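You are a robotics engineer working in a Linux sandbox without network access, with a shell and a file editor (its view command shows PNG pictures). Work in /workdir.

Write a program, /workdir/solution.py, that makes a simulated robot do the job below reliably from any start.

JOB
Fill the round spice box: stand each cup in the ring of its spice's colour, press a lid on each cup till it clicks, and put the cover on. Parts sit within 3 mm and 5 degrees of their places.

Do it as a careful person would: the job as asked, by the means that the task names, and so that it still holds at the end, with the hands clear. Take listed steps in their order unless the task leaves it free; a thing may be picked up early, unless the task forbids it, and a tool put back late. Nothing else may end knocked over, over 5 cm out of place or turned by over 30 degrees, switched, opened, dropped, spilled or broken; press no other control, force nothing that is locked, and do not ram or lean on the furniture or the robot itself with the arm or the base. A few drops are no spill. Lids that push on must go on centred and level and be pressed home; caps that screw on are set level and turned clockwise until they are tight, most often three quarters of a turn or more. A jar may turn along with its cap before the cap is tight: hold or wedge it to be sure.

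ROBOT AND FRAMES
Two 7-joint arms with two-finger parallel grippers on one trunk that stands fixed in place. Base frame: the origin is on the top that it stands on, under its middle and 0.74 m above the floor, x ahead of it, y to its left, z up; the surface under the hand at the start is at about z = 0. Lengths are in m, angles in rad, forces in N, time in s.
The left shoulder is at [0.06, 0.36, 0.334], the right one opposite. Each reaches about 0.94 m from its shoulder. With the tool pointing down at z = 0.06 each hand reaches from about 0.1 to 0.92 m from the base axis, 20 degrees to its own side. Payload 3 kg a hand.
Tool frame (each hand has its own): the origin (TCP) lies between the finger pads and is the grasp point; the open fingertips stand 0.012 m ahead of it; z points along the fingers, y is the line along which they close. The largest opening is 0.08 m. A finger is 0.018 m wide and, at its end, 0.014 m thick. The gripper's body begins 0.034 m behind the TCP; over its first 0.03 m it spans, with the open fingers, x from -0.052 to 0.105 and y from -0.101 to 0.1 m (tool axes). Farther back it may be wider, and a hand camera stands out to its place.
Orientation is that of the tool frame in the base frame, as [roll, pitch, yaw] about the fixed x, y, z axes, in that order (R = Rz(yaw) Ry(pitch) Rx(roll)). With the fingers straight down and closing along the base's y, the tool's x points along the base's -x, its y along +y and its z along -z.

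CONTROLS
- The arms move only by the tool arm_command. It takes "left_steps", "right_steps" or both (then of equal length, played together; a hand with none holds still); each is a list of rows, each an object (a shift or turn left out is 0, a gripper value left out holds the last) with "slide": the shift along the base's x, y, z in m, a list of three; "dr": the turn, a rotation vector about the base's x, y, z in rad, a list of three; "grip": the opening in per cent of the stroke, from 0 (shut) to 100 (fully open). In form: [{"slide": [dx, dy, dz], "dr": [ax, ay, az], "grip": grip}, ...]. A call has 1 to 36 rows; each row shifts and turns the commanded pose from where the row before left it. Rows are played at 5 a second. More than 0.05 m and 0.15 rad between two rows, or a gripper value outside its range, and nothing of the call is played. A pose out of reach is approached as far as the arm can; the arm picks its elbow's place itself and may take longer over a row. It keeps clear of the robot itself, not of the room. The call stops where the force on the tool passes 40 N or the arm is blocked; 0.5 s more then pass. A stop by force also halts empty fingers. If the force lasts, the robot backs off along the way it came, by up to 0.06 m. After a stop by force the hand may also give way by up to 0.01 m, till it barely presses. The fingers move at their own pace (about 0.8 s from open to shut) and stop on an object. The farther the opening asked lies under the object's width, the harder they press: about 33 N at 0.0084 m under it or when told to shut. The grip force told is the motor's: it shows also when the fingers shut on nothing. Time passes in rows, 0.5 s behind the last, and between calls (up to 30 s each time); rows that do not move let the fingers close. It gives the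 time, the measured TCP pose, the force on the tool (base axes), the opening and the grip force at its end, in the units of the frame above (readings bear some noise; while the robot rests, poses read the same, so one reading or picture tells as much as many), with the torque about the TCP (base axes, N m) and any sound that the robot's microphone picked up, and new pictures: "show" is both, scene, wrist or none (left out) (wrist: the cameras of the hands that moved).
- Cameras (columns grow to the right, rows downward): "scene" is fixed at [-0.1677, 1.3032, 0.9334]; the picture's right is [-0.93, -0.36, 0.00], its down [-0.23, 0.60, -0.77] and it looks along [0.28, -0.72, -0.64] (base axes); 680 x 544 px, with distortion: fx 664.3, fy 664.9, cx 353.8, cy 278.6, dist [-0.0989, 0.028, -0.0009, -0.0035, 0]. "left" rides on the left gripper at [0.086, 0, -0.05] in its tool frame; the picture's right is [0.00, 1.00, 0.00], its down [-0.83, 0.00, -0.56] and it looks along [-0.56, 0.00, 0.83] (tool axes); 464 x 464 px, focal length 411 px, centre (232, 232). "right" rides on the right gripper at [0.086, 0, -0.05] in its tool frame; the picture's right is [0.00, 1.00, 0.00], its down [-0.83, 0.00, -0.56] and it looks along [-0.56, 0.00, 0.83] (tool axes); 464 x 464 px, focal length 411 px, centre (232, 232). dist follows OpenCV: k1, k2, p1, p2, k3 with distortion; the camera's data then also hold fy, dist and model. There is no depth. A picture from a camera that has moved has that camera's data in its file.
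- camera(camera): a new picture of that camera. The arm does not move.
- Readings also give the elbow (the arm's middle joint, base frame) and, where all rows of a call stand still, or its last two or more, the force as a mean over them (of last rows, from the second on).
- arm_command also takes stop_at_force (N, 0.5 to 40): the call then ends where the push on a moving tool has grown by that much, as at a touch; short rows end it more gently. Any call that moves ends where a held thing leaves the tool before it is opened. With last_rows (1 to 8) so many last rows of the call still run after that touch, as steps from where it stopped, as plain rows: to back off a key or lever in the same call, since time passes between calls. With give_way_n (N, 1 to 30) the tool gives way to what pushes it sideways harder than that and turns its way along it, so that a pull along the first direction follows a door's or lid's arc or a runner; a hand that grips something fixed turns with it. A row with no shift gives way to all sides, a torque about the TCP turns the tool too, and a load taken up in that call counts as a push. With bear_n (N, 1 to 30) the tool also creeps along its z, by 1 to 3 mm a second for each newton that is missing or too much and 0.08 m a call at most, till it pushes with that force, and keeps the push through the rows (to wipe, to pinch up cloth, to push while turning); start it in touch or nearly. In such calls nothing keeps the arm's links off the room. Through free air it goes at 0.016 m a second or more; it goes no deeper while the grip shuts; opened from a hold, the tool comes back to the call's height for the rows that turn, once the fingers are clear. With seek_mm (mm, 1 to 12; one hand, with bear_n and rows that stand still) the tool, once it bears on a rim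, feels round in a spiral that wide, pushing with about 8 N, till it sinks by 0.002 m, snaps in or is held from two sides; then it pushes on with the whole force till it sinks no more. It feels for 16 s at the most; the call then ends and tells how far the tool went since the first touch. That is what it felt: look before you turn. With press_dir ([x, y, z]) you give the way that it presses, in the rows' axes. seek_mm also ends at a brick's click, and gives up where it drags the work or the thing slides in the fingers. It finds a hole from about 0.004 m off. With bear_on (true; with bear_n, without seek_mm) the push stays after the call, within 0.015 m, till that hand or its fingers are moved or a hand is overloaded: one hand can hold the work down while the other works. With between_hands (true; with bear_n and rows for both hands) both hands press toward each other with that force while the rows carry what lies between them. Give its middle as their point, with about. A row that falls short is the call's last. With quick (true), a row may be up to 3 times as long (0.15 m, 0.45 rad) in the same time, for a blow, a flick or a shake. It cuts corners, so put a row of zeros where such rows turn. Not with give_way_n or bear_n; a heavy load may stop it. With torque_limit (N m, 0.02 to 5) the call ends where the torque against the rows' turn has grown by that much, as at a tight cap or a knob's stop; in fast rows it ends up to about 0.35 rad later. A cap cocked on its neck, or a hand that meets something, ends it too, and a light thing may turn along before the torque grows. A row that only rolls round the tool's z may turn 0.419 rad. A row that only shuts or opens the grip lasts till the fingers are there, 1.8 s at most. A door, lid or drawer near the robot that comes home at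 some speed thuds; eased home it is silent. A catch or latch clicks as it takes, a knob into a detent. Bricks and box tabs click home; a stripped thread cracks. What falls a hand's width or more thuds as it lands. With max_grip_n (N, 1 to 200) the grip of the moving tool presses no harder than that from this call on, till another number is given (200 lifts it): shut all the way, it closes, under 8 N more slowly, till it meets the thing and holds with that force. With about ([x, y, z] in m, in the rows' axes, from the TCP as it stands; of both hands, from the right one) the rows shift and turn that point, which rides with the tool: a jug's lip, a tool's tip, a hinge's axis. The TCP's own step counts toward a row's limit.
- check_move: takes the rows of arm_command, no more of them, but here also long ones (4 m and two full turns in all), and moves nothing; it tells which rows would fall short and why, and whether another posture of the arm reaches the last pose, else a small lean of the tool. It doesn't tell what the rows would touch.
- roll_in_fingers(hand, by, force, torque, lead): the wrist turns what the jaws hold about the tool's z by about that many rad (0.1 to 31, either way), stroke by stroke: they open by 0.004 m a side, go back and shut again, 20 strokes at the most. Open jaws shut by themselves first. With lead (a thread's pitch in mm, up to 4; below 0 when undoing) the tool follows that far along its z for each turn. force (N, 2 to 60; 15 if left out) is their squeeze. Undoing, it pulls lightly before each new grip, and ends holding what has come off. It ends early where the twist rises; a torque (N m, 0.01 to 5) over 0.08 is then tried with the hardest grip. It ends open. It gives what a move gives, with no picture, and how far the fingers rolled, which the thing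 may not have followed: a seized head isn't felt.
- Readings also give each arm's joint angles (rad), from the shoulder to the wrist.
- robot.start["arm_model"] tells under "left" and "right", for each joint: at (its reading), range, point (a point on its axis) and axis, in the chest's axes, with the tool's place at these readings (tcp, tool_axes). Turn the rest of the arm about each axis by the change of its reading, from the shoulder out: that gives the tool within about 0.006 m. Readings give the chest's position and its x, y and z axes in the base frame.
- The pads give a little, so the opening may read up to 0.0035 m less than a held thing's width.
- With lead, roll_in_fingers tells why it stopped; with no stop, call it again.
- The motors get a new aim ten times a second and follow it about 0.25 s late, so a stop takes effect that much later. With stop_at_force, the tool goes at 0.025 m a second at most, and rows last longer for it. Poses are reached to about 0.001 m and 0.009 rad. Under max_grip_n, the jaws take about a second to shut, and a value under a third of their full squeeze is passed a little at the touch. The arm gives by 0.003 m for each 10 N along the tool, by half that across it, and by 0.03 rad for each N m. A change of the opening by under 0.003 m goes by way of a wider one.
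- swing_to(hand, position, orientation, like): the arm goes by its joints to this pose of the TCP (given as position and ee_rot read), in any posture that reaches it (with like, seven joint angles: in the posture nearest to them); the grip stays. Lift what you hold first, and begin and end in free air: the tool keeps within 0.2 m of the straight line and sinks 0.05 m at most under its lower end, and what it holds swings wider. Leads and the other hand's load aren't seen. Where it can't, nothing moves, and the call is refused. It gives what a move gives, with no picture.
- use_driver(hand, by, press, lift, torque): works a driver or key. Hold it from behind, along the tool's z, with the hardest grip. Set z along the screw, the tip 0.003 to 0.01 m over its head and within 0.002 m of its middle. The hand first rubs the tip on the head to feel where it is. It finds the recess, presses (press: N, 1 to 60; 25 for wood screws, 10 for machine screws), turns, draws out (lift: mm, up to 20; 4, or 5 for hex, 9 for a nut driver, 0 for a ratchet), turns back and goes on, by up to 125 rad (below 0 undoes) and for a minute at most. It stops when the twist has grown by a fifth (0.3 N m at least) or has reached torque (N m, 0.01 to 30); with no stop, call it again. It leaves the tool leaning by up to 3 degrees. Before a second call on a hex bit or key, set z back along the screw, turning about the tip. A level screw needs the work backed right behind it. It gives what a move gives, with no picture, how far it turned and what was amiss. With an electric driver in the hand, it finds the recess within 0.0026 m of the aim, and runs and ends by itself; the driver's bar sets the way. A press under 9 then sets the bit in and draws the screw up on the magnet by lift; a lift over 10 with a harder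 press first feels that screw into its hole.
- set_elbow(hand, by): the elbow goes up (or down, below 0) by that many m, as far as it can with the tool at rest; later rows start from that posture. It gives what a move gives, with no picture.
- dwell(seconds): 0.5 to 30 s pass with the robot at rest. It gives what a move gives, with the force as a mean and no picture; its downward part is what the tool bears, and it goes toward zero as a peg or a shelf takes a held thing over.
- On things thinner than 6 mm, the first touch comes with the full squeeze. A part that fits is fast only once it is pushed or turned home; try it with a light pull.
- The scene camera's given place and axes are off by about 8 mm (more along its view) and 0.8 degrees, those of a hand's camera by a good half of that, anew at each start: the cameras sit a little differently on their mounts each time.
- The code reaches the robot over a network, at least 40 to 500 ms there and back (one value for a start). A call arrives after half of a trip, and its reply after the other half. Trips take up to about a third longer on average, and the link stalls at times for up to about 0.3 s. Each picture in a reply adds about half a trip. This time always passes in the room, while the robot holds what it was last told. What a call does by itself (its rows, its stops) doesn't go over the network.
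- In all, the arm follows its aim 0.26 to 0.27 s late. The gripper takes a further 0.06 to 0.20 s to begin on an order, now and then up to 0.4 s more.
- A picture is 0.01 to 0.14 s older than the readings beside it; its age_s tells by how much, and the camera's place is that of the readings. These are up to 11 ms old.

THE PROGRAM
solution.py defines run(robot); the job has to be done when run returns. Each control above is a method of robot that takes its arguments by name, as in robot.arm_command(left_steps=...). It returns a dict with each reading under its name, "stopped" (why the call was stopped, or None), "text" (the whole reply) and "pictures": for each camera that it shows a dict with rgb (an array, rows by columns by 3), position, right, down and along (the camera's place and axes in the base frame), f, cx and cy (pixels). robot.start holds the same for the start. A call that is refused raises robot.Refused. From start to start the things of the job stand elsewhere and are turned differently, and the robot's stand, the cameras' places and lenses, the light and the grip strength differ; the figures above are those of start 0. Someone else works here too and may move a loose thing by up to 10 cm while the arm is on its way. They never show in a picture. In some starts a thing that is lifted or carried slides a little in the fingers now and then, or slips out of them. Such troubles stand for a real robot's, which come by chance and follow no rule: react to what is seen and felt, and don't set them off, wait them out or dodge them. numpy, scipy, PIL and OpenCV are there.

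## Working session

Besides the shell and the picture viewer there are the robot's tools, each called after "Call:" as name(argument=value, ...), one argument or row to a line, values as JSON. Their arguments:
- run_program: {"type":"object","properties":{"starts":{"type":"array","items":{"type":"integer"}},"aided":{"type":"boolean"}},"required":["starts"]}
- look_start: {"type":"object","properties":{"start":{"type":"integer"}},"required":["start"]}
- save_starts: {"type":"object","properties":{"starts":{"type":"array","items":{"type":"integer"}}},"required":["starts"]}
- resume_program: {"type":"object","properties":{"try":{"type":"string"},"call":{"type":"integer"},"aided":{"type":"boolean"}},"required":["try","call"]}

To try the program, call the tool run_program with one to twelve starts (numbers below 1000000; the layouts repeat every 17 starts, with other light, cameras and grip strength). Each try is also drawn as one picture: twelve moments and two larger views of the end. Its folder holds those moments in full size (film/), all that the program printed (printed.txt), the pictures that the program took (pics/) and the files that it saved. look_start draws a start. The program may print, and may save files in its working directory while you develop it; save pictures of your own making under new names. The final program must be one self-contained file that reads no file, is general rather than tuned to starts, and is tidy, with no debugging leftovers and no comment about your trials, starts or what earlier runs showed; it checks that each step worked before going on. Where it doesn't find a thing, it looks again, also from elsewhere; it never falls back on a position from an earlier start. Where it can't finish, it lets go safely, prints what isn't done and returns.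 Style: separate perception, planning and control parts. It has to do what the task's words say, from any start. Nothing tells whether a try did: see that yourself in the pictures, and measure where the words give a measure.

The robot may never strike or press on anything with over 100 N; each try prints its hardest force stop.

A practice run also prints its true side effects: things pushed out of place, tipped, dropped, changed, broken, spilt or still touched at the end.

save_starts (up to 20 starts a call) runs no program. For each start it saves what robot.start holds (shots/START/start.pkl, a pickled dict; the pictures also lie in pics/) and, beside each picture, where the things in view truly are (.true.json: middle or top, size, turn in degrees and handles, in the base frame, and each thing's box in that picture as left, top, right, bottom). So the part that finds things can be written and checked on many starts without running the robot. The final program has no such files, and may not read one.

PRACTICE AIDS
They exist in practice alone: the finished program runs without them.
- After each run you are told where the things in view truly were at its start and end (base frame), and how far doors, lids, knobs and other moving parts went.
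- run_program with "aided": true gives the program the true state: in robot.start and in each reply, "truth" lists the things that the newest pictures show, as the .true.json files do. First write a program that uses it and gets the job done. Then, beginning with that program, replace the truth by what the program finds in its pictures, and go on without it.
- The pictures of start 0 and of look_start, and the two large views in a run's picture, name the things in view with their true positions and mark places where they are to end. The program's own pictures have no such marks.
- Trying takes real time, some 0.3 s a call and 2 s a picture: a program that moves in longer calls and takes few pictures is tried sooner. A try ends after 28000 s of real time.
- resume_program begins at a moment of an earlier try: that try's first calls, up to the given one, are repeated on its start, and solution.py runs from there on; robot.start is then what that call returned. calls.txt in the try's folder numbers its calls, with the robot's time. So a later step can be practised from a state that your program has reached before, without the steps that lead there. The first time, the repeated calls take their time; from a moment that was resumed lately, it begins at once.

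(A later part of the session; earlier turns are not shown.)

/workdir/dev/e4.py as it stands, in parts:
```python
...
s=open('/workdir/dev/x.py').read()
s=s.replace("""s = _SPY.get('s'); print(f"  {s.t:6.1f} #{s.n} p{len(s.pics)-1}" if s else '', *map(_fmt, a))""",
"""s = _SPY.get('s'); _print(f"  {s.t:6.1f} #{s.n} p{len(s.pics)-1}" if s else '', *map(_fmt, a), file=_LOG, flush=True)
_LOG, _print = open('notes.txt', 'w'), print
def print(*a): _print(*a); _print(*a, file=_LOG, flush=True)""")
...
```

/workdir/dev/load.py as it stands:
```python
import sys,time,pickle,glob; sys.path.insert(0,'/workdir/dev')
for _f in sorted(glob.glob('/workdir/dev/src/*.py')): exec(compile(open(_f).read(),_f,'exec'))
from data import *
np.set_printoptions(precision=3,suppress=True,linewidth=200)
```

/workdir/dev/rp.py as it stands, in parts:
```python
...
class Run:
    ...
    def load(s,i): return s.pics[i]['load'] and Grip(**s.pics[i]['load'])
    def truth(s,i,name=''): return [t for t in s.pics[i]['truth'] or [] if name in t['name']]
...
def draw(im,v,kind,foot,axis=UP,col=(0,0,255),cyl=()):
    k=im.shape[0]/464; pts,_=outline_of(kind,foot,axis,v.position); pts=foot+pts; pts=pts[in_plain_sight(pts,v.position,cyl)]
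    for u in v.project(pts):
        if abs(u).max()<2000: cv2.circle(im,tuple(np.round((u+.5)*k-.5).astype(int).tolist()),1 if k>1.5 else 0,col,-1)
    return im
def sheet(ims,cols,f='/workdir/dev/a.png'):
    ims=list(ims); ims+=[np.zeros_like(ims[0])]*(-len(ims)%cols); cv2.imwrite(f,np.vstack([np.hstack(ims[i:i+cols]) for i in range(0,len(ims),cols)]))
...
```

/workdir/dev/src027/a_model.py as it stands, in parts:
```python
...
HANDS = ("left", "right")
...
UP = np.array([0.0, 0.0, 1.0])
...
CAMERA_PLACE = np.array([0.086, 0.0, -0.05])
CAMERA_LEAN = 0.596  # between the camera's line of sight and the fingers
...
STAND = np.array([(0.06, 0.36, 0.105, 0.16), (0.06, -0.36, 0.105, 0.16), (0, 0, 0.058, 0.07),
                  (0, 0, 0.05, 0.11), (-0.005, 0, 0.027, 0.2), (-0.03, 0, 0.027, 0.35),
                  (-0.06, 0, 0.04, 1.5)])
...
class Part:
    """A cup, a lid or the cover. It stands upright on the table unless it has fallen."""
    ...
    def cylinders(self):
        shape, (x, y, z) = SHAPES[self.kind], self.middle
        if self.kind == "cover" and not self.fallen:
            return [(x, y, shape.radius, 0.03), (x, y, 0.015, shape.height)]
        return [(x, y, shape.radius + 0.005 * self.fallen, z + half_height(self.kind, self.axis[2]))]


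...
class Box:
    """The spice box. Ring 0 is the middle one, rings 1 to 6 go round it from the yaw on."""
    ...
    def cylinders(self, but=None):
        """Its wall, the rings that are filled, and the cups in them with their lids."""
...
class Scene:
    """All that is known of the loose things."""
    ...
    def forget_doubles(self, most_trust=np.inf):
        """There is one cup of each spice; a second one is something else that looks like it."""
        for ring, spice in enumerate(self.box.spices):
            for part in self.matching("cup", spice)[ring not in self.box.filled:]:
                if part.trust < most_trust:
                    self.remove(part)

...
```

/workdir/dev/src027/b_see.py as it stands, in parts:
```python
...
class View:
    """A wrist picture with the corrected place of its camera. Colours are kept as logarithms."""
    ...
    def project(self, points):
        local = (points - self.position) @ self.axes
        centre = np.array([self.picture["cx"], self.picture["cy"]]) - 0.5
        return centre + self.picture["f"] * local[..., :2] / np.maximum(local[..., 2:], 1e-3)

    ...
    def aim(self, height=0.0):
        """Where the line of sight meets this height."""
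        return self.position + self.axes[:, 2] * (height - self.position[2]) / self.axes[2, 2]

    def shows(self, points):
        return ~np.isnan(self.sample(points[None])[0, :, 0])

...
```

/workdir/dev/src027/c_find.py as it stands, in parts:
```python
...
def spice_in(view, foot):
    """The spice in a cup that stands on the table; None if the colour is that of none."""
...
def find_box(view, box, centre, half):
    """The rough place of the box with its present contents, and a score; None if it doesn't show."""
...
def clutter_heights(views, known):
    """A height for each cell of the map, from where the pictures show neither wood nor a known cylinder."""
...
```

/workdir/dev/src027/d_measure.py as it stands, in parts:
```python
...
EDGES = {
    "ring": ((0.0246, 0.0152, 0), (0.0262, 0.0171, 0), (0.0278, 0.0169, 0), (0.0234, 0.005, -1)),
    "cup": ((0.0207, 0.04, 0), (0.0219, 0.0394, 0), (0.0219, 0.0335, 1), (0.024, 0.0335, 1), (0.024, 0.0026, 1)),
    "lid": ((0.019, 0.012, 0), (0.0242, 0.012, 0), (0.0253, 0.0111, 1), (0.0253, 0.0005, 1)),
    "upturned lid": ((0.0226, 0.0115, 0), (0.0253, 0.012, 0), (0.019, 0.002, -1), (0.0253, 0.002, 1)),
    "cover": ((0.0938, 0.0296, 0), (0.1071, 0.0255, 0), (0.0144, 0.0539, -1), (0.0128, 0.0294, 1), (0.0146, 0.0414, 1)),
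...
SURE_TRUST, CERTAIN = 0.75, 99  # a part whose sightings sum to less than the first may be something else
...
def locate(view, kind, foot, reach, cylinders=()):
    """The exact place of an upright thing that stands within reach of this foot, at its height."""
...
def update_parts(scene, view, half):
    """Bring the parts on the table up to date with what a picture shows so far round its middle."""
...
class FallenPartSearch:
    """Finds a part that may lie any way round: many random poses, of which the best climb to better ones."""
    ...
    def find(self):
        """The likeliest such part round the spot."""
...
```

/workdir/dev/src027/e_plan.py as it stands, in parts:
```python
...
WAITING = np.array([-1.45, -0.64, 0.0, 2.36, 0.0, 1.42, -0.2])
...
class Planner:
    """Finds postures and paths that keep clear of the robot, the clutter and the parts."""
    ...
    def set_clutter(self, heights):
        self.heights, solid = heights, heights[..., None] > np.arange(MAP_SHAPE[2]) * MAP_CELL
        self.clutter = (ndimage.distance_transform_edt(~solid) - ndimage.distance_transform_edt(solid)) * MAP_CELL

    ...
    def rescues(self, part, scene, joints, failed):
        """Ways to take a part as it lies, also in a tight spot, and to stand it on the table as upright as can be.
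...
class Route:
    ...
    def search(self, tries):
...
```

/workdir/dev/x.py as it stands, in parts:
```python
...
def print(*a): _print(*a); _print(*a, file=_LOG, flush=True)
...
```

```bash
cd /workdir; for d in runs/023_* runs/024_* runs/025* runs/026*; do echo "== $d: $(grep -v '^real' $d/printed.txt | tr '\n' '|' | cut -c1-900)"; done
```

```text
== runs/023_start20: salt cup: it isn't where it was seen|INJECT cup 4 still|cinnamon cup: it has left the fingers|cinnamon cup: none is found within reach|cinnamon cup: none is found within reach|cinnamon cup: none is found within reach|cinnamon cup: none is found within reach|Not fitted: the cinnamon cup, the salt lid, the cardamom lid, the pepper lid, the coriander lid, the cinnamon lid, the turmeric lid, the chilli lid, the cover.|
== runs/023_start21: INJECT cup 1 moving|cardamom cup: it has left the fingers|INJECT lid 2 still|lid: it has left the fingers|INJECT lid 6 still|lid: it has left the fingers|INJECT cover 0 cocked|cover: it has left the fingers|Done.|
== runs/023_start22: INJECT cup 3 moving|cinnamon cup: it has left the fingers|INJECT lid 3 moving|lid: it has left the fingers|INJECT lid 5 low|lid: it has left the fingers|cover: things aren't placed as they were|INJECT cover 0 off|cover: it has left the fingers|Done.|
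== runs/023_start23: coriander cup: it isn't where it was seen|INJECT cup 5 still|chilli cup: it has left the fingers|INJECT lid 0 low|lid: it has left the fingers|INJECT lid 5 still|lid: it has left the fingers|INJECT cover 0 cocked|cover: it has left the fingers|Done.|
== runs/023_start24: INJECT cup 1 moving|chilli cup: it has left the fingers|turmeric cup: it isn't where it was seen|INJECT lid 0 moving|lid: it has left the fingers|lid: it met something on the way down|lid: it met something on the way down|lid: it met something on the way down|lid: it met something on the way down|INJECT lid 4 moving|lid: it has left the fingers|lid: there is no way on with it|lid: there is no way on with it|INJECT cover 0 cocked|cover: it has left the fingers|Done.|
== runs/023_start25: INJECT cup 1 moving|pepper cup: it has left the fingers|pepper cup: it isn't where it was seen|pepper cup: it isn't where it was seen|pepper cup: things aren't placed as they were|turmeric cup: it has left the fingers|turmeric cup: it has left the fingers|turmeric cup: it has left the fingers|INJECT lid 0 low|lid: it has left the fingers|INJECT lid 3 still|lid: it has left the fingers|lid: it met something on the way down|lid: it met something on the way down|lid: it met something on the way down|lid: none is found within reach|lid: none is found within reach|lid: none is found within reach|Not fitted: the chilli lid, the cover.|
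== runs/023_start26: INJECT cup 1 low|coriander cup: it has left the fingers|INJECT lid 1 low|lid: it has left the fingers|INJECT lid 3 low|lid: it has left the fingers|lid: it met something on the way down|lid: the box or the hold isn't as planned|lid: it met something on the way down|lid: it met something on the way down|lid: it met something on the way down|INJECT cover 0 off|cover: it has left the fingers|Done.|
== runs/023_start27: turmeric cup: it isn't where it was seen|INJECT cup 6 still|coriander cup: it has left the fingers|INJECT lid 1 moving|lid: it has left the fingers|lid: the fingers didn't close on it|INJECT lid 3 still|lid: it has left the fingers|lid: it isn't where it was seen|lid: it isn't where it was seen|lid: it isn't where it was seen|lid: it isn't where it was seen|lid: it isn't where it was seen|lid: it isn't where it was seen|lid: it isn't where it was seen|lid: it isn't where it was seen|lid: it isn't where it was seen|lid: it isn't where it was seen|lid: it has left the fingers|INJECT cover 0 cocked|cover: it has left the fingers|cover: things aren't placed as they were|Done.|
== runs/023_start28: INJECT cup 2 still|turmeric cup: it has left the fingers|INJECT lid 0 moving|lid: it has left the fingers|INJECT lid 6 still|lid: it has left the fingers|INJECT cover 0 off|cover: it has left the fingers|Done.|
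== runs/023_start29: INJECT cup 4 moving|pepper cup: it has left the fingers|coriander cup: it has left the fingers|INJECT lid 1 still|lid: it has left the fingers|lid: it has left the fingers|lid: it has left the fingers|lid: it has left the fingers|lid: the fingers didn't close on it|lid: it has left the fingers|lid: it has left the fingers|INJECT lid 6 low|lid: it has left the fingers|INJECT cover 0 cocked|cover: it has left the fingers|Done.|
== runs/023_start30: chilli cup: it isn't where it was seen|chilli cup: none is found within reach|INJECT cup 3 still|pepper cup: it has left the fingers|chilli cup: none is found within reach|chilli cup: none is found within reach|chilli cup: none is found within reach|Not fitted: the chilli cup, the salt lid, the chilli lid, the cardamom lid, the pepper lid, the coriander lid, the cinnamon lid, the turmeric lid, the cover.|
== runs/023_start31: INJECT cup 5 moving|cinnamon cup: it has left the fingers|cinnamon cup: none is found within reach|turmeric cup: it has left the fingers|turmeric cup: it met something on the way down|turmeric cup: it met something on the way down|cinnamon cup: none is found within reach|turmeric cup: it met something on the way down|turmeric cup: it met something on the way down|cinnamon cup: none is found within reach|turmeric cup: it met something on the way down|turmeric cup: it met something on the way down|cinnamon cup: none is found within reach|turmeric cup: it met something on the way down|turmeric cup: it met something on the way down|Not fitted: the cinnamon cup, the turmeric cup, the salt lid, the chilli lid, the cardamom lid, the pepper lid, the coriander lid, the cinnamon lid, the turmeric lid, the cover.|
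== runs/024_start20: SHIFT cup|cardamom cup: the box has been moved|INJECT cup 4 still|cinnamon cup: it has left the fingers|SHIFT lid|INJECT lid 0 moving|lid: it has left the fingers|lid: the fingers met something on the way down|lid: the box has been moved|Done.|
== runs/024_start25: SHIFT cup|coriander cup: the box or the hold isn't as planned|INJECT cup 6 moving|pepper cup: it has left the fingers|SHIFT lid|lid: the box has been moved|lid: it has left the fingers|INJECT lid 6 moving|lid: it has left the fingers|lid: the fingers met something on the way down|lid: the fingers met something on the way down|lid: the fingers met something on the way down|lid: the fingers met something on the way down|lid: the fingers met something on the way down|lid: the fingers met something on the way down|lid: the fingers met something on the way down|lid: the fingers met something on the way down|lid: the fingers met something on the way down|lid: the fingers met something on the way down|lid: the fingers met something on the way down|lid: the fingers met something on the way down|lid: the fingers met something on the way down|lid: the fingers met something on the way down|lid: the
== runs/024_start27: SHIFT cup|pepper cup: the box or the hold isn't as planned|INJECT cup 6 still|coriander cup: it has left the fingers|lid: it has left the fingers|lid: it isn't where it was seen|INJECT lid 3 moving|lid: it has left the fingers|lid: it didn't go home|lid: it didn't go home|lid: it didn't go home|lid: it didn't go home|lid: it didn't go home|lid: it didn't go home|lid: it isn't where it was seen|lid: it isn't where it was seen|lid: it isn't where it was seen|lid: it isn't where it was seen|lid: it isn't where it was seen|lid: it isn't where it was seen|lid: it isn't where it was seen|Not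 fitted: the coriander lid, the cover.|
== runs/024_start30: INJECT cup 3 still|coriander cup: it has left the fingers|coriander cup: there is no way on with it|coriander cup: there is no way on with it|coriander cup: there is no way on with it|coriander cup: there is no way on with it|coriander cup: there is no way on with it|coriander cup: there is no way on with it|coriander cup: there is no way on with it|putting it aside: there is no way on with it|putting it aside: there is no way on with it|putting it aside: there is no way on with it|SHIFT cup|cinnamon cup: the box has been moved|INJECT lid 3 moving|lid: it has left the fingers|cover: it isn't where it was seen|SHIFT cover|cover: the box or the hold isn't as planned|Done.|
== runs/024_start31: cinnamon cup: it has left the fingers|SHIFT cup|turmeric cup: the box or the hold isn't as planned|INJECT cup 5 moving|chilli cup: it has left the fingers|INJECT lid 1 moving|lid: it has left the fingers|lid: it isn't where it was seen|lid: it isn't where it was seen|lid: it isn't where it was seen|lid: it isn't where it was seen|lid: it isn't where it was seen|lid: it isn't where it was seen|lid: it isn't where it was seen|lid: it isn't where it was seen|lid: it isn't where it was seen|lid: it isn't where it was seen|lid: it isn't where it was seen|lid: it isn't where it was seen|lid: it isn't where it was seen|lid: it isn't where it was seen|lid: it isn't where it was seen|lid: it isn't where it was seen|lid: it isn't where it was seen|lid: it isn't where it was seen|lid: it isn't where it was seen|lid: it isn't where it was seen|lid: it isn't where it was seen|SHIFT lid|lid: the box o
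== runs/024_start32: SHIFT cup|chilli cup: the box has been moved|INJECT cup 3 low|cardamom cup: it has left the fingers|cardamom cup: it has left the fingers|lid: it has left the fingers|SHIFT lid|lid: the box has been moved|INJECT lid 6 low|lid: it has left the fingers|Done.|
== runs/024_start33: INJECT cup 2 moving|pepper cup: it has left the fingers|SHIFT cup|cinnamon cup: the box has been moved|INJECT lid 2 still|lid: it has left the fingers|SHIFT cover|cover: the box has been moved|Done.|
== runs/024_start34: SHIFT cup|salt cup: the box or the hold isn't as planned|coriander cup: it has left the fingers|INJECT cup 4 moving|cinnamon cup: it has left the fingers|SHIFT lid|lid: the box or the hold isn't as planned|INJECT lid 6 moving|lid: it has left the fingers|lid: the box or the hold isn't as planned|cover: the box or the hold isn't as planned|Done.|
== runs/024_start35: SHIFT cup|INJECT cup 1 moving|cinnamon cup: it has left the fingers|cinnamon cup: the spot for it isn't free|cinnamon cup: the box has been moved|coriander cup: it isn't where it was seen|INJECT lid 0 moving|lid: it has left the fingers|lid: it didn't go home|lid: it didn't go home|SHIFT lid|lid: the box has been moved|lid: the box or the hold isn't as planned|lid: it didn't go home|lid: it didn't go home|lid: it didn't go home|lid: it didn't go home|lid: it didn't go home|lid: it didn't go home|Not fitted: the salt lid, the cover.|
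== runs/024_start36: INJECT cup 3 low|coriander cup: it has left the fingers|SHIFT cup|cinnamon cup: the box or the hold isn't as planned|SHIFT lid|lid: the box has been moved|INJECT lid 4 moving|lid: it has left the fingers|Done.|
== runs/025_start34: start [0.26 0.32 0.06] [1.3 2.5 1.9] 0.0115 [('round spice box', [0.335, 0.34, 0.018], 0)]|up 0.006 [0.26 0.32 0.06] [-1.9  1.2 -7.7] 0.0112 [('round spice box', [0.336, 0.338, 0.018], 0)]|up 0.012 [0.26 0.32 0.07] [-0.1 -0.3  0.8] 0.0108 [('round spice box', [0.336, 0.336, 0.018], 0)]|up 0.018 [0.26 0.32 0.08] [ 0.5 -1.1  0.2] 0.0108 [('round spice box', [0.336, 0.336, 0.018], 0)]|y 1 [0.26 0.32 0.08] [1.8 1.2 0. ] 0.0108 [('round spice box', [0.336, 0.336, 0.018], 0)]|y -1 [0.26 0.32 0.08] [-1.7 -3.2  1.5] 0.0107 [('round spice box', [0.336, 0.336, 0.018], 0)]|y 0 [0.26 0.32 0.08] [-0.4 -0.1  0.2] 0.0107 [('round spice box', [0.336, 0.336, 0.018], 0)]|
== runs/026_start34: eased [0.26 0.32 0.09] [ 0.3 -0.5 -1. ] 0.0111 [([0.33, 0.329, 0.018], 0)]|up [0.26 0.32 0.14] [ 0.3  0.1 -0.3] 0.0105 [([0.33, 0.33, 0.018], 0)]|end [0.26 0.32 0.13] [-0.7 -0.7  0.3] 0.0105 [([0.33, 0.33, 0.018], 0)]|
```

```bash
cd /workdir; cat > dev/plain.py <<'E'
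exec(open('/workdir/dev/rp.py').read())
import json
class Plain:
    def __init__(s,d):
        s.f={int(f.split('/')[-1].split('_')[0]):f for f in glob.glob(f'/workdir/runs/{d}/pics/*.json') if 'scene' not in f and '/000' not in f}
        s.n=sorted(s.f); s.corr={h:np.zeros(6) for h in HANDS}
    def view(s,n,opening=0.08):
        f=s.f[n]; j={k:(np.array(v) if isinstance(v,list) else v) for k,v in json.load(open(f)).items()}; h=f[:-5].split('_')[-1]
        j['rgb']=cv2.imread(f[:-4]+'png')[...,::-1]
        A=Rotation.from_matrix(np.column_stack([j[k] for k in('right','down','along')])).as_matrix()
        c,sn=np.cos(CAMERA_LEAN),np.sin(CAMERA_LEAN); R=A@np.array([[0,1,0],[-c,0,-sn],[-sn,0,c]])
        return View(h,j,(j['position']-R@CAMERA_PLACE,R),opening,s.corr[h])
    def im(s,n,k=1): return cv2.resize(cv2.imread(s.f[n][:-4]+'png'),None,fx=k,fy=k,interpolation=cv2.INTER_CUBIC)
    def calibrate(s):
        vs=[s.view(n) for n in s.n[:24]]
        found=[x for v in vs[:12] if (x:=find_box(v,Box(np.zeros(3),0.),v.aim(),.33))]
        s.corr,s.box=calibrate(vs[12:],max(found,key=lambda x:x[0])[1])
E
cat > dev/v2.py <<'E'
exec(open('/workdir/dev/plain.py').read())
P=Plain('028_start114'); P.calibrate(); print(P.corr,P.box)
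EDGES['upturned cup']=((0.0218,0.04,0),(0.024,0.0374,1),(0.024,0.0065,1))
foot=np.array([.43,.048,0]); ims=[]
for n in P.n:
    if n<160 or n>900: continue
    v=P.view(n,0.065)
    if not v.shows(foot[None]+.03*UP)[0] or np.linalg.norm(v.position-foot)>.45: continue
    a,b=(locate(v,k,foot,.008) for k in('cup','upturned cup'))
    print(n,round(np.linalg.norm(v.position-foot),2),round(a.score,2),round(b.score,2),a.foot*1e3,b.foot*1e3,spice_in(v,b.foot))
    if len(ims)<2:
        im=draw(P.im(n,4),v,'upturned cup',b.foot); ims.append(cv2.getRectSubPix(im,(700,700),tuple(v.project(foot+.02*UP)*4)))
sheet(ims,2)
E
python3 dev/v2.py; grep -m8 -A1 'take.*cup' runs/024_start33/notes.txt
```

```text
{'left': array([-0.   ,  0.008, -0.001,  0.004, -0.007,  0.001]), 'right': array([-0.001,  0.003,  0.001,  0.01 ,  0.005, -0.002])} Box(centre=array([0.342, 0.153, 0.   ]), yaw=np.float64(2.5940798082539502), spices=('salt', 'turmeric', 'chilli', 'cardamom', 'pepper', 'coriander', 'cinnamon'), filled=frozenset(), lidded=frozenset(), covered=False)
177 0.18 0.33 0.52 [431.881  45.94    0.   ] [430.716  47.91    0.   ] None
185 0.4 0.3 0.44 [428.638  45.665   0.   ] [429.611  48.778   0.   ] salt
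231 0.18 0.32 0.53 [431.703  45.849   0.   ] [430.538  47.821   0.   ] None
237 0.4 0.32 0.42 [428.831  45.858   0.   ] [431.948  50.142   0.   ] salt
281 0.18 0.31 0.52 [431.699  46.211   0.   ] [430.447  48.      0.   ] None
290 0.4 0.29 0.4 [428.636  45.857   0.   ] [428.831  46.442   0.   ] salt
340 0.18 0.33 0.52 [432.058  45.942   0.   ] [430.895  48.      0.   ] None
349 0.4 0.3 0.44 [429.026  45.661   0.   ] [429.61   48.585   0.   ] salt
392 0.18 0.33 0.54 [431.704  46.117   0.   ] [430.538  48.      0.   ] None
400 0.4 0.3 0.42 [430.195  51.897   0.   ] [429.61   48.779   0.   ] salt
451 0.18 0.32 0.55 [431.793  46.566   0.   ] [430.628  48.179   0.   ] None
460 0.4 0.28 0.41 [432.142  49.947   0.   ] [431.752  49.363   0.   ] salt
505 0.3 0.24 0.34 [432.819  46.22    0.   ] [430.742  45.923   0.   ] salt
508 0.3 0.42 0.68 [430.588  48.883   0.   ] [430.     48.588   0.   ] None
511 0.3 0.38 0.59 [430.587  48.587   0.   ] [430.     48.734   0.   ] None
514 0.3 0.41 0.61 [428.832  47.562   0.   ] [430.     48.584   0.   ] salt
521 0.31 0.38 0.71 [431.051  48.15    0.   ] [430.6   48.15   0.  ] None
524 0.37 0.28 0.44 [430.     46.743   0.   ] [430.18   48.539   0.   ] None
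527 0.29 0.44 0.68 [429.298  46.316   0.   ] [430.281  47.719   0.   ] salt
536 0.18 0.32 0.52 [431.955  46.223   0.   ] [430.8    48.089   0.   ] None
543 0.4 0.29 0.41 [428.442  46.053   0.   ] [429.611  48.779   0.   ] salt
550 0.25 0.35 0.67 [430.122  51.542   0.   ] [430.244  49.832   0.   ] salt
554 0.23 0.45 0.48 [430.335  56.385   0.   ] [430.335  50.683   0.   ] None
687 0.4 0.38 0.45 [429.803  48.394   0.   ] [429.41  48.59   0.  ] None
743 0.22 0.28 0.44 [430.978  47.24    0.   ] [430.652  47.565   0.   ] None
752 0.23 0.32 0.53 [431.316  47.342   0.   ] [430.987  47.671   0.   ] None
757 0.28 0.29 0.54 [435.58   51.675   0.   ] [431.633  49.089   0.   ] None
783 0.43 0.42 0.58 [430.841  46.949   0.   ] [429.58  48.21   0.  ] None
791 0.18 0.32 0.52 [431.78   45.864   0.   ] [430.712  47.733   0.   ] None
799 0.4 0.31 0.44 [428.054  46.249   0.   ] [431.751  49.946   0.   ] None
847 0.18 0.32 0.53 [431.884  45.846   0.   ] [430.718  47.731   0.   ] None
854 0.4 0.3 0.43 [428.244  46.049   0.   ] [429.61  48.78   0.  ] None
   139.5 #86 p23 take salt cup(0.500,-0.203 t2.4) [right lean 0.00 yaw 0.79 at [0.5, -0.203, 0.0] c0.2 m0.56] [right lean 0.00 yaw 7.95 at [0.323, 0.035, 0.004] c0.1 m0.58]
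   176.4 #91 p24 place fix(0.5001,-0.2031 s0.50 v1.00) [0.55 0.37 0.  ]
--
   211.8 #113 p28 take cardamom cup(0.266,-0.304 t2.7) [left lean -0.15 yaw 4.19 at [0.266, -0.304, 0.0] c0.1 m0.88] [left lean -0.15 yaw 4.80 at [0.329, -0.028, 0.004] c0.3 m0.50]
   232.5 #121 p29 place fix(0.2653,-0.3041 s0.56 v1.00) [-0.25  0.25  0.  ]
--
   262.4 #140 p33 take pepper cup(0.337,-0.190 t4.0) [left lean 0.00 yaw 5.89 at [0.337, -0.19, 0.0] c0.1 m1.06] [left lean 0.00 yaw 6.11 at [0.38, 0.008, 0.004] c0.3 m0.59]
   269.8 #144 p34 place fix(0.3372,-0.1894 s0.62 v1.00) [0.43 0.51 0.  ]
--
   430.9 #226 p54 take pepper cup(0.385,0.068 t99.0) [right lean 0.30 yaw 3.27 at [0.364, 0.069, 0.006] c0.5 m0.70] [right lean -0.50 yaw 3.14 at [0.2, 0.18, 0.0] c0.4 m0.97]
   472.1 #232 p54 at grasp [ 0.04 -0.31  0.35]
--
   503.2 #249 p56 take pepper cup(0.202,0.180 t0.8) [right lean 0.00 yaw 3.01 at [0.202, 0.18, 0.0] c0.1 m0.88] [right lean 0.00 yaw 9.26 at [0.381, 0.008, 0.004] c0.3 m0.63]
   522.3 #257 p57 place fix(0.2013,0.1788 s0.60 v1.00) [-0.65 -1.11  0.  ]
--
   561.9 #281 p61 take coriander cup(0.561,-0.345 t2.3) [right lean 0.00 yaw 2.09 at [0.561, -0.345, 0.0] c0.1 m0.67] [right lean 0.00 yaw 10.30 at [0.375, 0.072, 0.004] c0.3 m0.57]
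   574.1 #287 p62 place fix(0.5592,-0.3461 s0.65 v1.00) [-1.57 -1.02  0.  ]
--
   607.9 #310 p66 take cinnamon cup(0.513,0.028 t5.1) [right lean -0.15 yaw 0.26 at [0.513, 0.028, 0.0] c0.3 m0.86] [right lean -0.15 yaw 8.21 at [0.318, 0.098, 0.004] c0.5 m0.70]
   621.6 #316 p67 place fix(0.5129,0.0268 s0.65 v1.00) [ 0.09 -1.    0.  ]
--
   685.9 #353 p74 take turmeric cup(0.427,-0.250 t7.5) [right lean 0.00 yaw 2.09 at [0.427, -0.25, 0.0] c0.2 m0.30] [right lean 0.00 yaw 9.26 at [0.266, 0.062, 0.004] c0.3 m0.56]
   692.7 #357 p75 place fix(0.4261,-0.2485 s0.64 v1.00) [-0.46  1.11  0.  ]
```

View /workdir/dev/a.png

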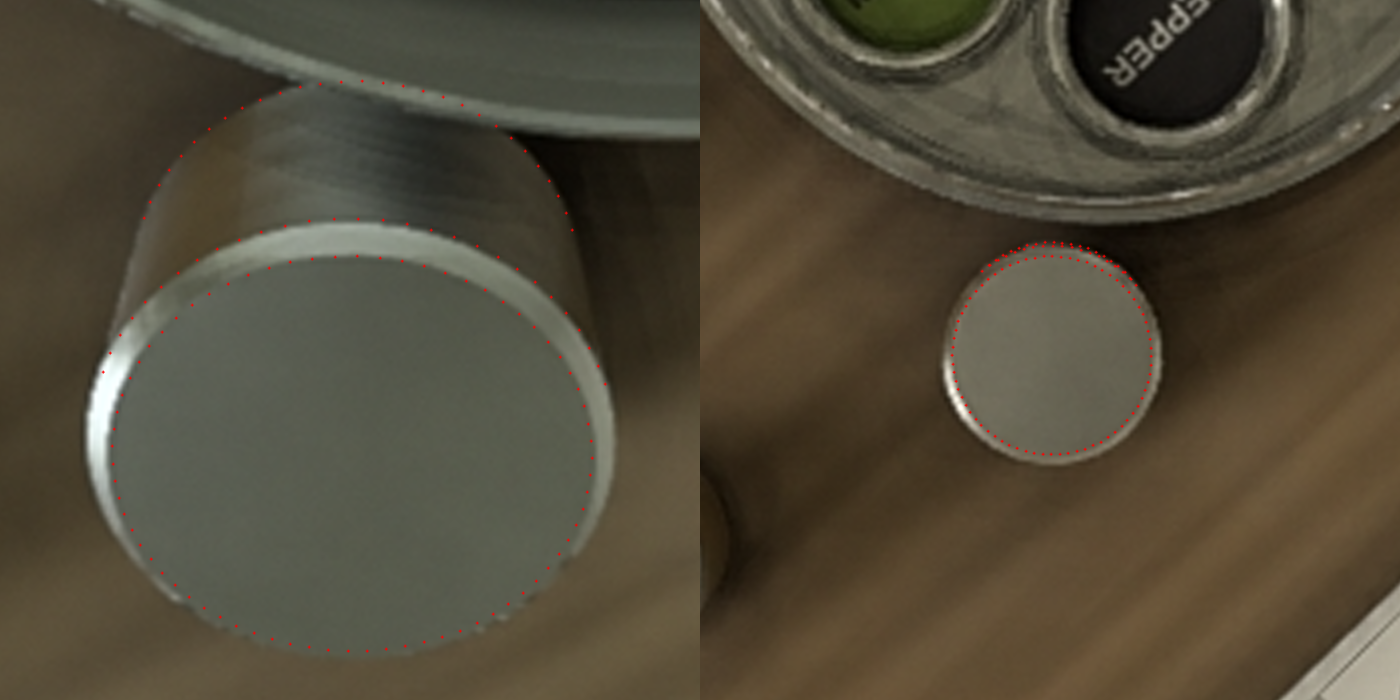

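```bash
cd /workdir; cat > dev/v3.py <<'E'
exec(open('/workdir/dev/plain.py').read())
import re
V={'u1':((0.022,0.04,0),(0.024,0.0378,1),(0.024,0.0065,1)),'u2':((0.022,0.04,0),(0.024,0.0378,0),(0.024,0.0065,1)),'u3':((0.022,0.04,1),(0.024,0.0378,0),(0.024,0.0065,1))}
EDGES.update(V)
rows=[]
for d in sorted(glob.glob('/workdir/runs/*/spy.pkl')):
    d=d.split('/')[-2]
    try: L=open(f'/workdir/runs/{d}/notes.txt').read().split('\n')
    except: continue
    R=Run(d)
    for a,b in zip(L,L[1:]):
        m=re.search(r' p(\d+) place fix\(([-\d.]+),([-\d.]+) s([\d.]+)',b)
        if m and re.search(r'take \w+ cup',a) and float(m[4])>.3:
            v=R.view(int(m[1])); f=np.array([float(m[2]),float(m[3]),0])
            s=[locate(v,k,f,.008).score for k in ['cup',*V]]; rows.append(s)
            if max(s[1:])>s[0]-.03: print(d,m[1],np.round(s,2),a.split('take')[1][:70])
rows=np.array(rows); print(len(rows),np.percentile(rows[:,1:]-rows[:,:1],[50,90,99,100],axis=0))
P=Plain('028_start114'); P.calibrate(); foot=np.array([.43,.048,0])
for n in (177,231,508,511,514,521,527,550,743,752,757):
    print(n,np.round([locate(P.view(n,.065),k,foot,.008).score for k in ['cup',*V]],2))
sc=Scene(P.box,[])
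for ns,spot,reach in (((505,508,511,514),P.box.centre,.15),((521,524,527),P.box.centre,.15),((505,508,511,514),foot,.06)):
    p=FallenPartSearch([P.view(n) for n in ns],sc,'cup',spot,reach).find(); print([P.view(n).aim(.025) for n in ns][0],p.middle,p.axis,p.trust)
pl=Planner(); vs=[P.view(n) for n in P.n[:12]]
for v in vs: update_parts(sc,v,.33)
sc.forget_doubles(SURE_TRUST); pl.set_clutter(clutter_heights(vs,sc.cylinders()+list(STAND)))
pickle.dump((vars(sc.box),[vars(p) for p in sc.parts],pl.heights,P.corr),open('/workdir/dev/s114.pkl','wb'))
part=Part('cup',foot+.04*UP,'salt',99,True,-UP); sc.parts.append(part)
t=time.time()
for i,(take,put) in zip(range(4),pl.rescues(part,sc,{h:WAITING for h in HANDS},[])): print(take.grip.hand,take.grip.lean,take.yaw,take.foot,take.opening,put.grip,put.foot,time.time()-t)
E
python3 dev/v3.py
```

```text
019_start10 24 [0.46 0.47 0.42 0.43]  salt cup(0.093,-0.142 t2.4) [left lean -0.15 yaw 2.23 at [0.093, -0.1
019_start10 58 [0.57 0.58 0.52 0.48]  cinnamon cup(0.170,-0.018 t3.6) [left lean 0.15 yaw 3.80 at [0.17, -0
019_start12 24 [0.53 0.56 0.47 0.47]  salt cup(0.402,-0.282 t4.1) [right lean 0.30 yaw 0.52 at [0.402, -0.2
019_start14 24 [0.55 0.58 0.48 0.47]  salt cup(0.174,-0.123 t2.1) [right lean 0.30 yaw 1.18 at [0.174, -0.1
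019_start16 34 [0.55 0.54 0.52 0.5 ]  pepper cup(0.336,-0.188 t3.3) [left lean 0.00 yaw 5.89 at [0.336, -0.
019_start2 24 [0.55 0.5  0.51 0.54]  salt cup(0.376,-0.320 t2.8) [left lean 0.00 yaw 4.19 at [0.376, -0.32
019_start4 24 [0.51 0.49 0.47 0.45]  salt cup(0.249,-0.185 t2.6) [left lean -0.15 yaw 4.58 at [0.249, -0.1
019_start7 24 [0.44 0.48 0.44 0.4 ]  salt cup(0.524,-0.013 t1.8) [right lean 0.15 yaw 3.93 at [0.524, -0.0
019_start8 34 [0.59 0.59 0.56 0.57]  coriander cup(0.311,-0.209 t2.2) [left lean 0.00 yaw 4.58 at [0.311, 
019_start8 58 [0.58 0.57 0.53 0.51]  cardamom cup(0.334,-0.304 t3.7) [left lean 0.00 yaw 4.71 at [0.334, -
021_start2 28 [0.6  0.57 0.44 0.38]  turmeric cup(0.303,-0.473 t2.5) [left lean 0.60 yaw 1.70 at [0.303, -
021_start8 51 [0.6  0.58 0.55 0.56]  coriander cup(0.312,-0.210 t2.8) [left lean 0.00 yaw 4.97 at [0.312, 
022_start5 24 [0.49 0.5  0.43 0.4 ]  salt cup(0.456,0.099 t2.3) [right lean 0.45 yaw 2.36 at [0.456, 0.099
022_start5 49 [0.47 0.51 0.42 0.36]  salt cup(0.401,0.120 t99.0) [right lean 0.45 yaw 1.70 at [0.401, 0.12
022_start5 74 [0.47 0.49 0.37 0.4 ]  pepper cup(0.178,0.484 t5.9) [left lean 0.86 yaw 1.31 at [0.178, 0.48
023_start20 47 [0.65 0.65 0.51 0.5 ]  cinnamon cup(0.404,0.079 t4.0) [right lean 0.30 yaw 0.92 at [0.404, 0
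229 [[-0.119 -0.156 -0.174]
 [-0.047 -0.085 -0.089]
 [ 0.033 -0.035 -0.035]
 [ 0.044 -0.003 -0.013]]
177 [0.33 0.64 0.59 0.65]
231 [0.32 0.65 0.6  0.65]
508 [0.42 0.7  0.69 0.75]
511 [0.38 0.61 0.62 0.67]
514 [0.41 0.65 0.69 0.74]
521 [0.38 0.73 0.74 0.77]
527 [0.44 0.78 0.76 0.8 ]
550 [0.35 0.69 0.64 0.61]
743 [0.28 0.48 0.45 0.47]
752 [0.32 0.59 0.56 0.6 ]
757 [0.29 0.57 0.57 0.59]
[0.435 0.041 0.025] [0.43  0.049 0.02 ] [-0.008 -0.    -1.   ] 0.7031345626169939
[0.348 0.159 0.025] [0.43  0.048 0.02 ] [ 0.004 -0.003 -1.   ] 0.5249033653338726
[0.435 0.041 0.025] [0.43  0.049 0.02 ] [-0.009 -0.002 -1.   ] 0.6997706831148672
left 0.86 4.1887902047863905 [0.43  0.048 0.   ] 0.061 Grip(hand='left', kind='cup', lean=np.float64(-0.5), foot=array([ 0.002, -0.   ,  0.04 ]), askew=np.float64(1.7815926535897928), roll=0.0) [ 0.24 -0.1   0.  ] 2.991565704345703
left 0.86 4.1887902047863905 [0.43  0.048 0.   ] 0.061 Grip(hand='left', kind='cup', lean=np.float64(-0.5), foot=array([ 0.002, -0.   ,  0.04 ]), askew=np.float64(1.7815926535897928), roll=0.0) [ 0.24 -0.1   0.  ] 3.1178362369537354
left 0.86 4.1887902047863905 [0.43  0.048 0.   ] 0.061 Grip(hand='left', kind='cup', lean=np.float64(-0.5), foot=array([ 0.002, -0.   ,  0.04 ]), askew=np.float64(1.7815926535897928), roll=0.0) [ 0.24 -0.1   0.  ] 3.2546072006225586
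left 0.86 4.1887902047863905 [0.43  0.048 0.005] 0.061 Grip(hand='left', kind='cup', lean=np.float64(-0.5), foot=array([-0.001, -0.   ,  0.043]), askew=np.float64(1.7815926535897928), roll=0.0) [ 0.24 -0.1   0.  ] 3.38523530960083
```

```bash
cd /workdir; cat dev/sub.py; cat > dev/v4.py <<'E'
exec(open('/workdir/dev/plain.py').read())
import re
rows=[]
for d in sorted(glob.glob('/workdir/runs/*/spy.pkl')):
    d=d.split('/')[-2]
    try: L=open(f'/workdir/runs/{d}/notes.txt').read().split('\n')
    except: continue
    R=Run(d)
    for a,b in zip(L,L[1:]):
        m=re.search(r' p(\d+) place fix\(([-\d.]+),([-\d.]+) s([\d.]+)',b)
        if m and re.search(r'take  lid',a) and float(m[4])>.2:
            v=R.view(int(m[1])); f=np.array([float(m[2]),float(m[3]),0])
            s=[locate(v,k,f,.008).score for k in ['lid','upturned lid']]; rows.append(s)
            T=[t['tilt'] for t in R.truth(int(m[1]),'cup lid') if np.linalg.norm(t['centre']-f)<.02 and 'tilt' in t]
            if max(s[1:])>s[0]-.08 or (T and T[0]>90): print(d,m[1],R.pics[int(m[1])]['n'],np.round(s,2),T,a.split('take')[1][:60])
rows=np.array(rows); print(len(rows))
E
python3 dev/v4.py
```

```text
def sub(p,*pairs):
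    p='/workdir/dev/src/'+p; s=open(p).read()
    for a,b in pairs:
        if isinstance(a,tuple):
            i=s.index(a[0]); j=s.index(a[1],i) if a[1] else len(s); s=s[:i]+b+s[j:]
        else:
            assert a in s,(p,a); s=s.replace(a,b)
    open(p,'w').write(s)
148
```

```bash
cd /workdir; ls runs/*/spy.pkl | tr '\n' ' '; for s in 31 27 35; do echo "== $s"; grep -n -A22 'INJECT lid' runs/024_start$s/notes.txt | cut -c1-260 | head -40; done; df -h /workdir | tail -1
```

```text
runs/015_start2/spy.pkl runs/016_start2/spy.pkl runs/017_start0/spy.pkl runs/017_start5/spy.pkl runs/018_start13/spy.pkl runs/018_start3/spy.pkl runs/019_start10/spy.pkl runs/019_start11/spy.pkl runs/019_start12/spy.pkl runs/019_start14/spy.pkl runs/019_start15/spy.pkl runs/019_start16/spy.pkl runs/019_start2/spy.pkl runs/019_start4/spy.pkl runs/019_start6/spy.pkl runs/019_start7/spy.pkl runs/019_start8/spy.pkl runs/019_start9/spy.pkl runs/020_start12/spy.pkl runs/020_start2/spy.pkl runs/021_start0/spy.pkl runs/021_start1/spy.pkl runs/021_start12/spy.pkl runs/021_start13/spy.pkl runs/021_start2/spy.pkl runs/021_start3/spy.pkl runs/021_start4/spy.pkl runs/021_start7/spy.pkl runs/021_start8/spy.pkl runs/022_start5/spy.pkl runs/022_start9/spy.pkl runs/023_start20/spy.pkl runs/023_start30/spy.pkl runs/023_start31/spy.pkl == 31
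163:  1446.7 #669 p141 INJECT lid 1 moving
164:INJECT lid 1 moving
165-lid: it has left the fingers
166-  1460.2 #676 p142 looked
167-  1512.3 #713 p153 new spots [ 0.71 -0.24  0.  ] [0.7  0.04 0.  ] [0.47 0.1  0.  ] [ 0.41 -0.28  0.  ] [ 0.46 -0.83  0.  ] [ 0.35 -0.86  0.  ]
168-  1560.4 #729 p157 fallen?  lid(0.300,0.228 t0.4) [0.3  0.23 0.04] [0.06 0.14 0.99] 0.36095101949324543
169-  1605.1 #736 p158 truth [([0.356, 0.252, 0.043], 0), ([0.472, 0.104, 0.006], 180)] box [0.36 0.25 0.  ]
170-  1605.1 #736 p158 take  lid(0.165,0.274 t15.7) [right lean -0.45 yaw 2.23 at [0.165, 0.274, 0.0] c1.0 m0.72] [right lean -0.45 yaw 8.79 at [0.408, 0.215, 0.037] c2.0 m0.89]
171-  1616.3 #741 p159 place fix(0.1658,0.2725 s0.75 v1.00) [ 0.87 -1.03  0.  ]
172-  1620.8 #744 p160 place fix(0.1659,0.2724 s0.74 v1.00) [ 0.06 -0.06  0.  ]
173-  1625.7 #747 p160 at grasp [-0.44  0.36  0.09]
174-  1627.5 #748 p160 closed 0.049
175-  1632.7 #752 p161 held [0. 0. 0.] 0.0 0.71
176-  1632.7 #752 p161 seat fix(0.4078,0.2158 s0.69 v0.92) [0.09 0.63 0.  ]
177-  1632.7 #752 p161 box [0.21 0.9  0.  ]
178-  1641.5 #756 p161 entry [-0.88  0.69 11.98]
179-  1644.3 #757 p161 pushed [-0.73  0.09  0.09] 1 [ 0.8 -0.6  0.5] True
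180-  1652.3 #762 p162 seated fix(0.4068,0.2160 s0.71 v1.00) [-0.86  0.79  0.  ] 0.26
181-  1652.3 #762 p162 take  lid(0.242,0.467 t15.1) [left lean 0.45 yaw 0.79 at [0.242, 0.467, 0.0] c1.1 m0.20] [left lean 0.45 yaw 6.82 at [0.414, 0.279, 0.037] c2.0 m0.47]
182-  1680.1 #775 p163 place fix(0.2445,0.4679 s0.56 v1.00) [2.32 0.51 0.  ]
183-  1684.5 #778 p164 place fix(0.2446,0.4679 s0.60 v1.00) [0.07 0.   0.  ]
184-  1688.2 #781 p165 place fix(0.2453,0.4681 s0.69 v0.77) [0.74 0.28 0.  ]
185-  1689.9 #782 p165 at grasp [-0.15 -0.06  0.28]
186-  1691.7 #783 p165 closed 0.0491
== 27
166:  1093.8 #537 p108 INJECT lid 3 moving
167:INJECT lid 3 moving
168-lid: it has left the fingers
169-  1107.7 #544 p109 looked
170-  1160.2 #581 p120 new spots [ 0.71 -0.39  0.  ] [ 0.23 -0.1   0.  ] [0.73 0.48 0.  ]
171-  1204.9 #596 p124 fallen?  lid(0.282,0.010 t0.4) [0.28 0.01 0.04] [ 0.1  -0.03  0.99] 0.36395462540045254
172-  1251.2 #605 p126 fallen?  lid(0.745,-0.384 t0.4) [ 0.75 -0.38  0.03] [ 0.77 -0.01  0.63] 0.4244421054427088
173-  1318.9 #627 p130 fallen?  lid(0.237,-0.093 t0.3) [ 0.24 -0.09  0.01] [0.02 0.14 0.99] 0.2734115613508141
174-  1318.9 #627 p130 truth [([0.28, 0.071, 0.043], 0), ([0.233, -0.1, 0.006], 180), ([0.334, 0.104, 0.043], 0), ([0.336, 0.04, 0.043], 0)] box [0.34 0.04 0.  ]
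175-  1318.9 #627 p130 take  lid(0.095,0.236 t8.0) [right lean -0.55 yaw 1.96 at [0.095, 0.236, 0.0] c0.8 m0.31] [right lean -0.55 yaw 3.40 at [0.16, 0.14, 0.0] c0.6 m0.95]
176-  1357.7 #633 p131 place fix(0.0950,0.2365 s0.76 v1.00) [0.22 0.44 0.  ]
177-  1362.4 #636 p132 place fix(0.0946,0.2376 s0.58 v1.00) [-0.32  1.08  0.  ]
178-  1368.6 #640 p132 at grasp [ 1.02  0.42 -0.45]
179-  1370.5 #641 p132 closed 0.0495
180-  1381.4 #647 p133 held [-0.51  0.    0.29] 0.049 0.52
181-  1397.6 #652 p133 take  lid(0.161,0.140 t99.0) [right lean 0.00 yaw 3.27 at [0.161, 0.14, -0.0] c0.1 m0.73] [right lean 0.00 yaw 2.63 at [0.281, 0.008, 0.037] c1.2 m0.43]
182-  1406.4 #657 p134 place fix(0.1616,0.1412 s0.76 v1.00) [0.75 0.68 0.  ]
183-  1410.9 #660 p135 place fix(0.1614,0.1412 s0.78 v1.00) [-0.12  0.06  0.  ]
184-  1414.8 #663 p136 place fix(0.1611,0.1412 s0.77 v0.76) [-0.5  0.   0. ]
185-  1418.7 #666 p136 at grasp [ 0.91 -0.    0.6 ]
186-  1420.6 #667 p136 closed 0.049
187-  1425.9 #671 p137 held [0. 0. 0.] 0.0 0.74
188-  1425.9 #671 p137 seat fix(0.2806,0.0075 s0.69 v0.92) [-0.18 -0.27  0.  ]
189-  1425.9 #671 p137 box [ 0.06 -0.63  0.  ]
== 35
132:  1070.1 #506 p108 INJECT lid 0 moving
133:INJECT lid 0 moving
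134-lid: it has left the fingers
135-  1084.6 #512 p109 looked
136-  1141.6 #549 p120 new spots [ 0.72 -0.43  0.  ] [0.32 0.17 0.  ]
137-  1185.8 #564 p124 fallen?  lid(0.366,-0.031 t0.7) [ 0.37 -0.03  0.05] [-0.01  0.01  1.  ] 0.7453685721558331
138-  1258.0 #586 p129 fallen?  lid(0.325,0.167 t0.4) [0.32 0.17 0.03] [-0.11  0.09  0.99] 0.36093578660939785
139-  1258.0 #586 p129 truth [([0.366, -0.031, 0.05], 0)] box [0.33 0.01 0.  ]
140-  1258.0 #586 p129 take  lid(0.366,-0.031 t99.0) [left lean -0.15 yaw 3.14 at [0.366, -0.031, 0.043] c0.7 m0.71] [left lean -0.16 yaw 2.49 at [0.46, -0.14, 0.0] c0.3 m0.70]
141-  1297.6 #591 p129 at grasp [-0.44 -0.25 -0.1 ]
142-  1299.6 #592 p129 closed 0.0497
143-  1306.5 #597 p130 held [0. 0. 0.] 0.0 0.72
144-  1320.0 #602 p130 take  lid(0.460,-0.139 t99.0) [left lean 0.00 yaw 2.36 at [0.46, -0.139, -0.0] c0.2 m0.57] [left lean 0.00 yaw 2.59 at [0.334, 0.009, 0.037] c0.9 m0.48]
145-  1327.1 #606 p131 place fix(0.4593,-0.1394 s0.75 v1.00) [-0.56 -0.24  0.  ]
146-  1331.7 #609 p132 place fix(0.4590,-0.1396 s0.78 v1.00) [-0.26 -0.13  0.  ]
147-  1335.8 #612 p133 place fix(0.4588,-0.1391 s0.65 v1.00) [-0.53  0.37  0.  ]
148-  1337.8 #613 p133 at grasp [0.01 0.04 0.5 ]
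149-  1339.8 #614 p133 closed 0.0495
150-  1345.5 #618 p134 held [-0.    0.   -1.71] 0.0 0.71
151-  1345.5 #618 p134 seat fix(0.3339,0.0092 s0.08 v0.92) [ 0.   -0.37  0.  ]
152-  1345.5 #618 p134 box [-0.46  0.27  0.  ]
153-  1353.4 #621 p134 entry [-0.02 -0.46 10.81]
154-  1356.2 #622 p134 pushed [ 0.58 -1.56 -3.09] 0 [-0.3 -0.6 -0.2] False
155-  1362.8 #623 p134 worked [ -0.44   0.75 -21.39] [-0.1  0.   2. ]
/dev/vda        252G  3.5G   78G   5% /
```

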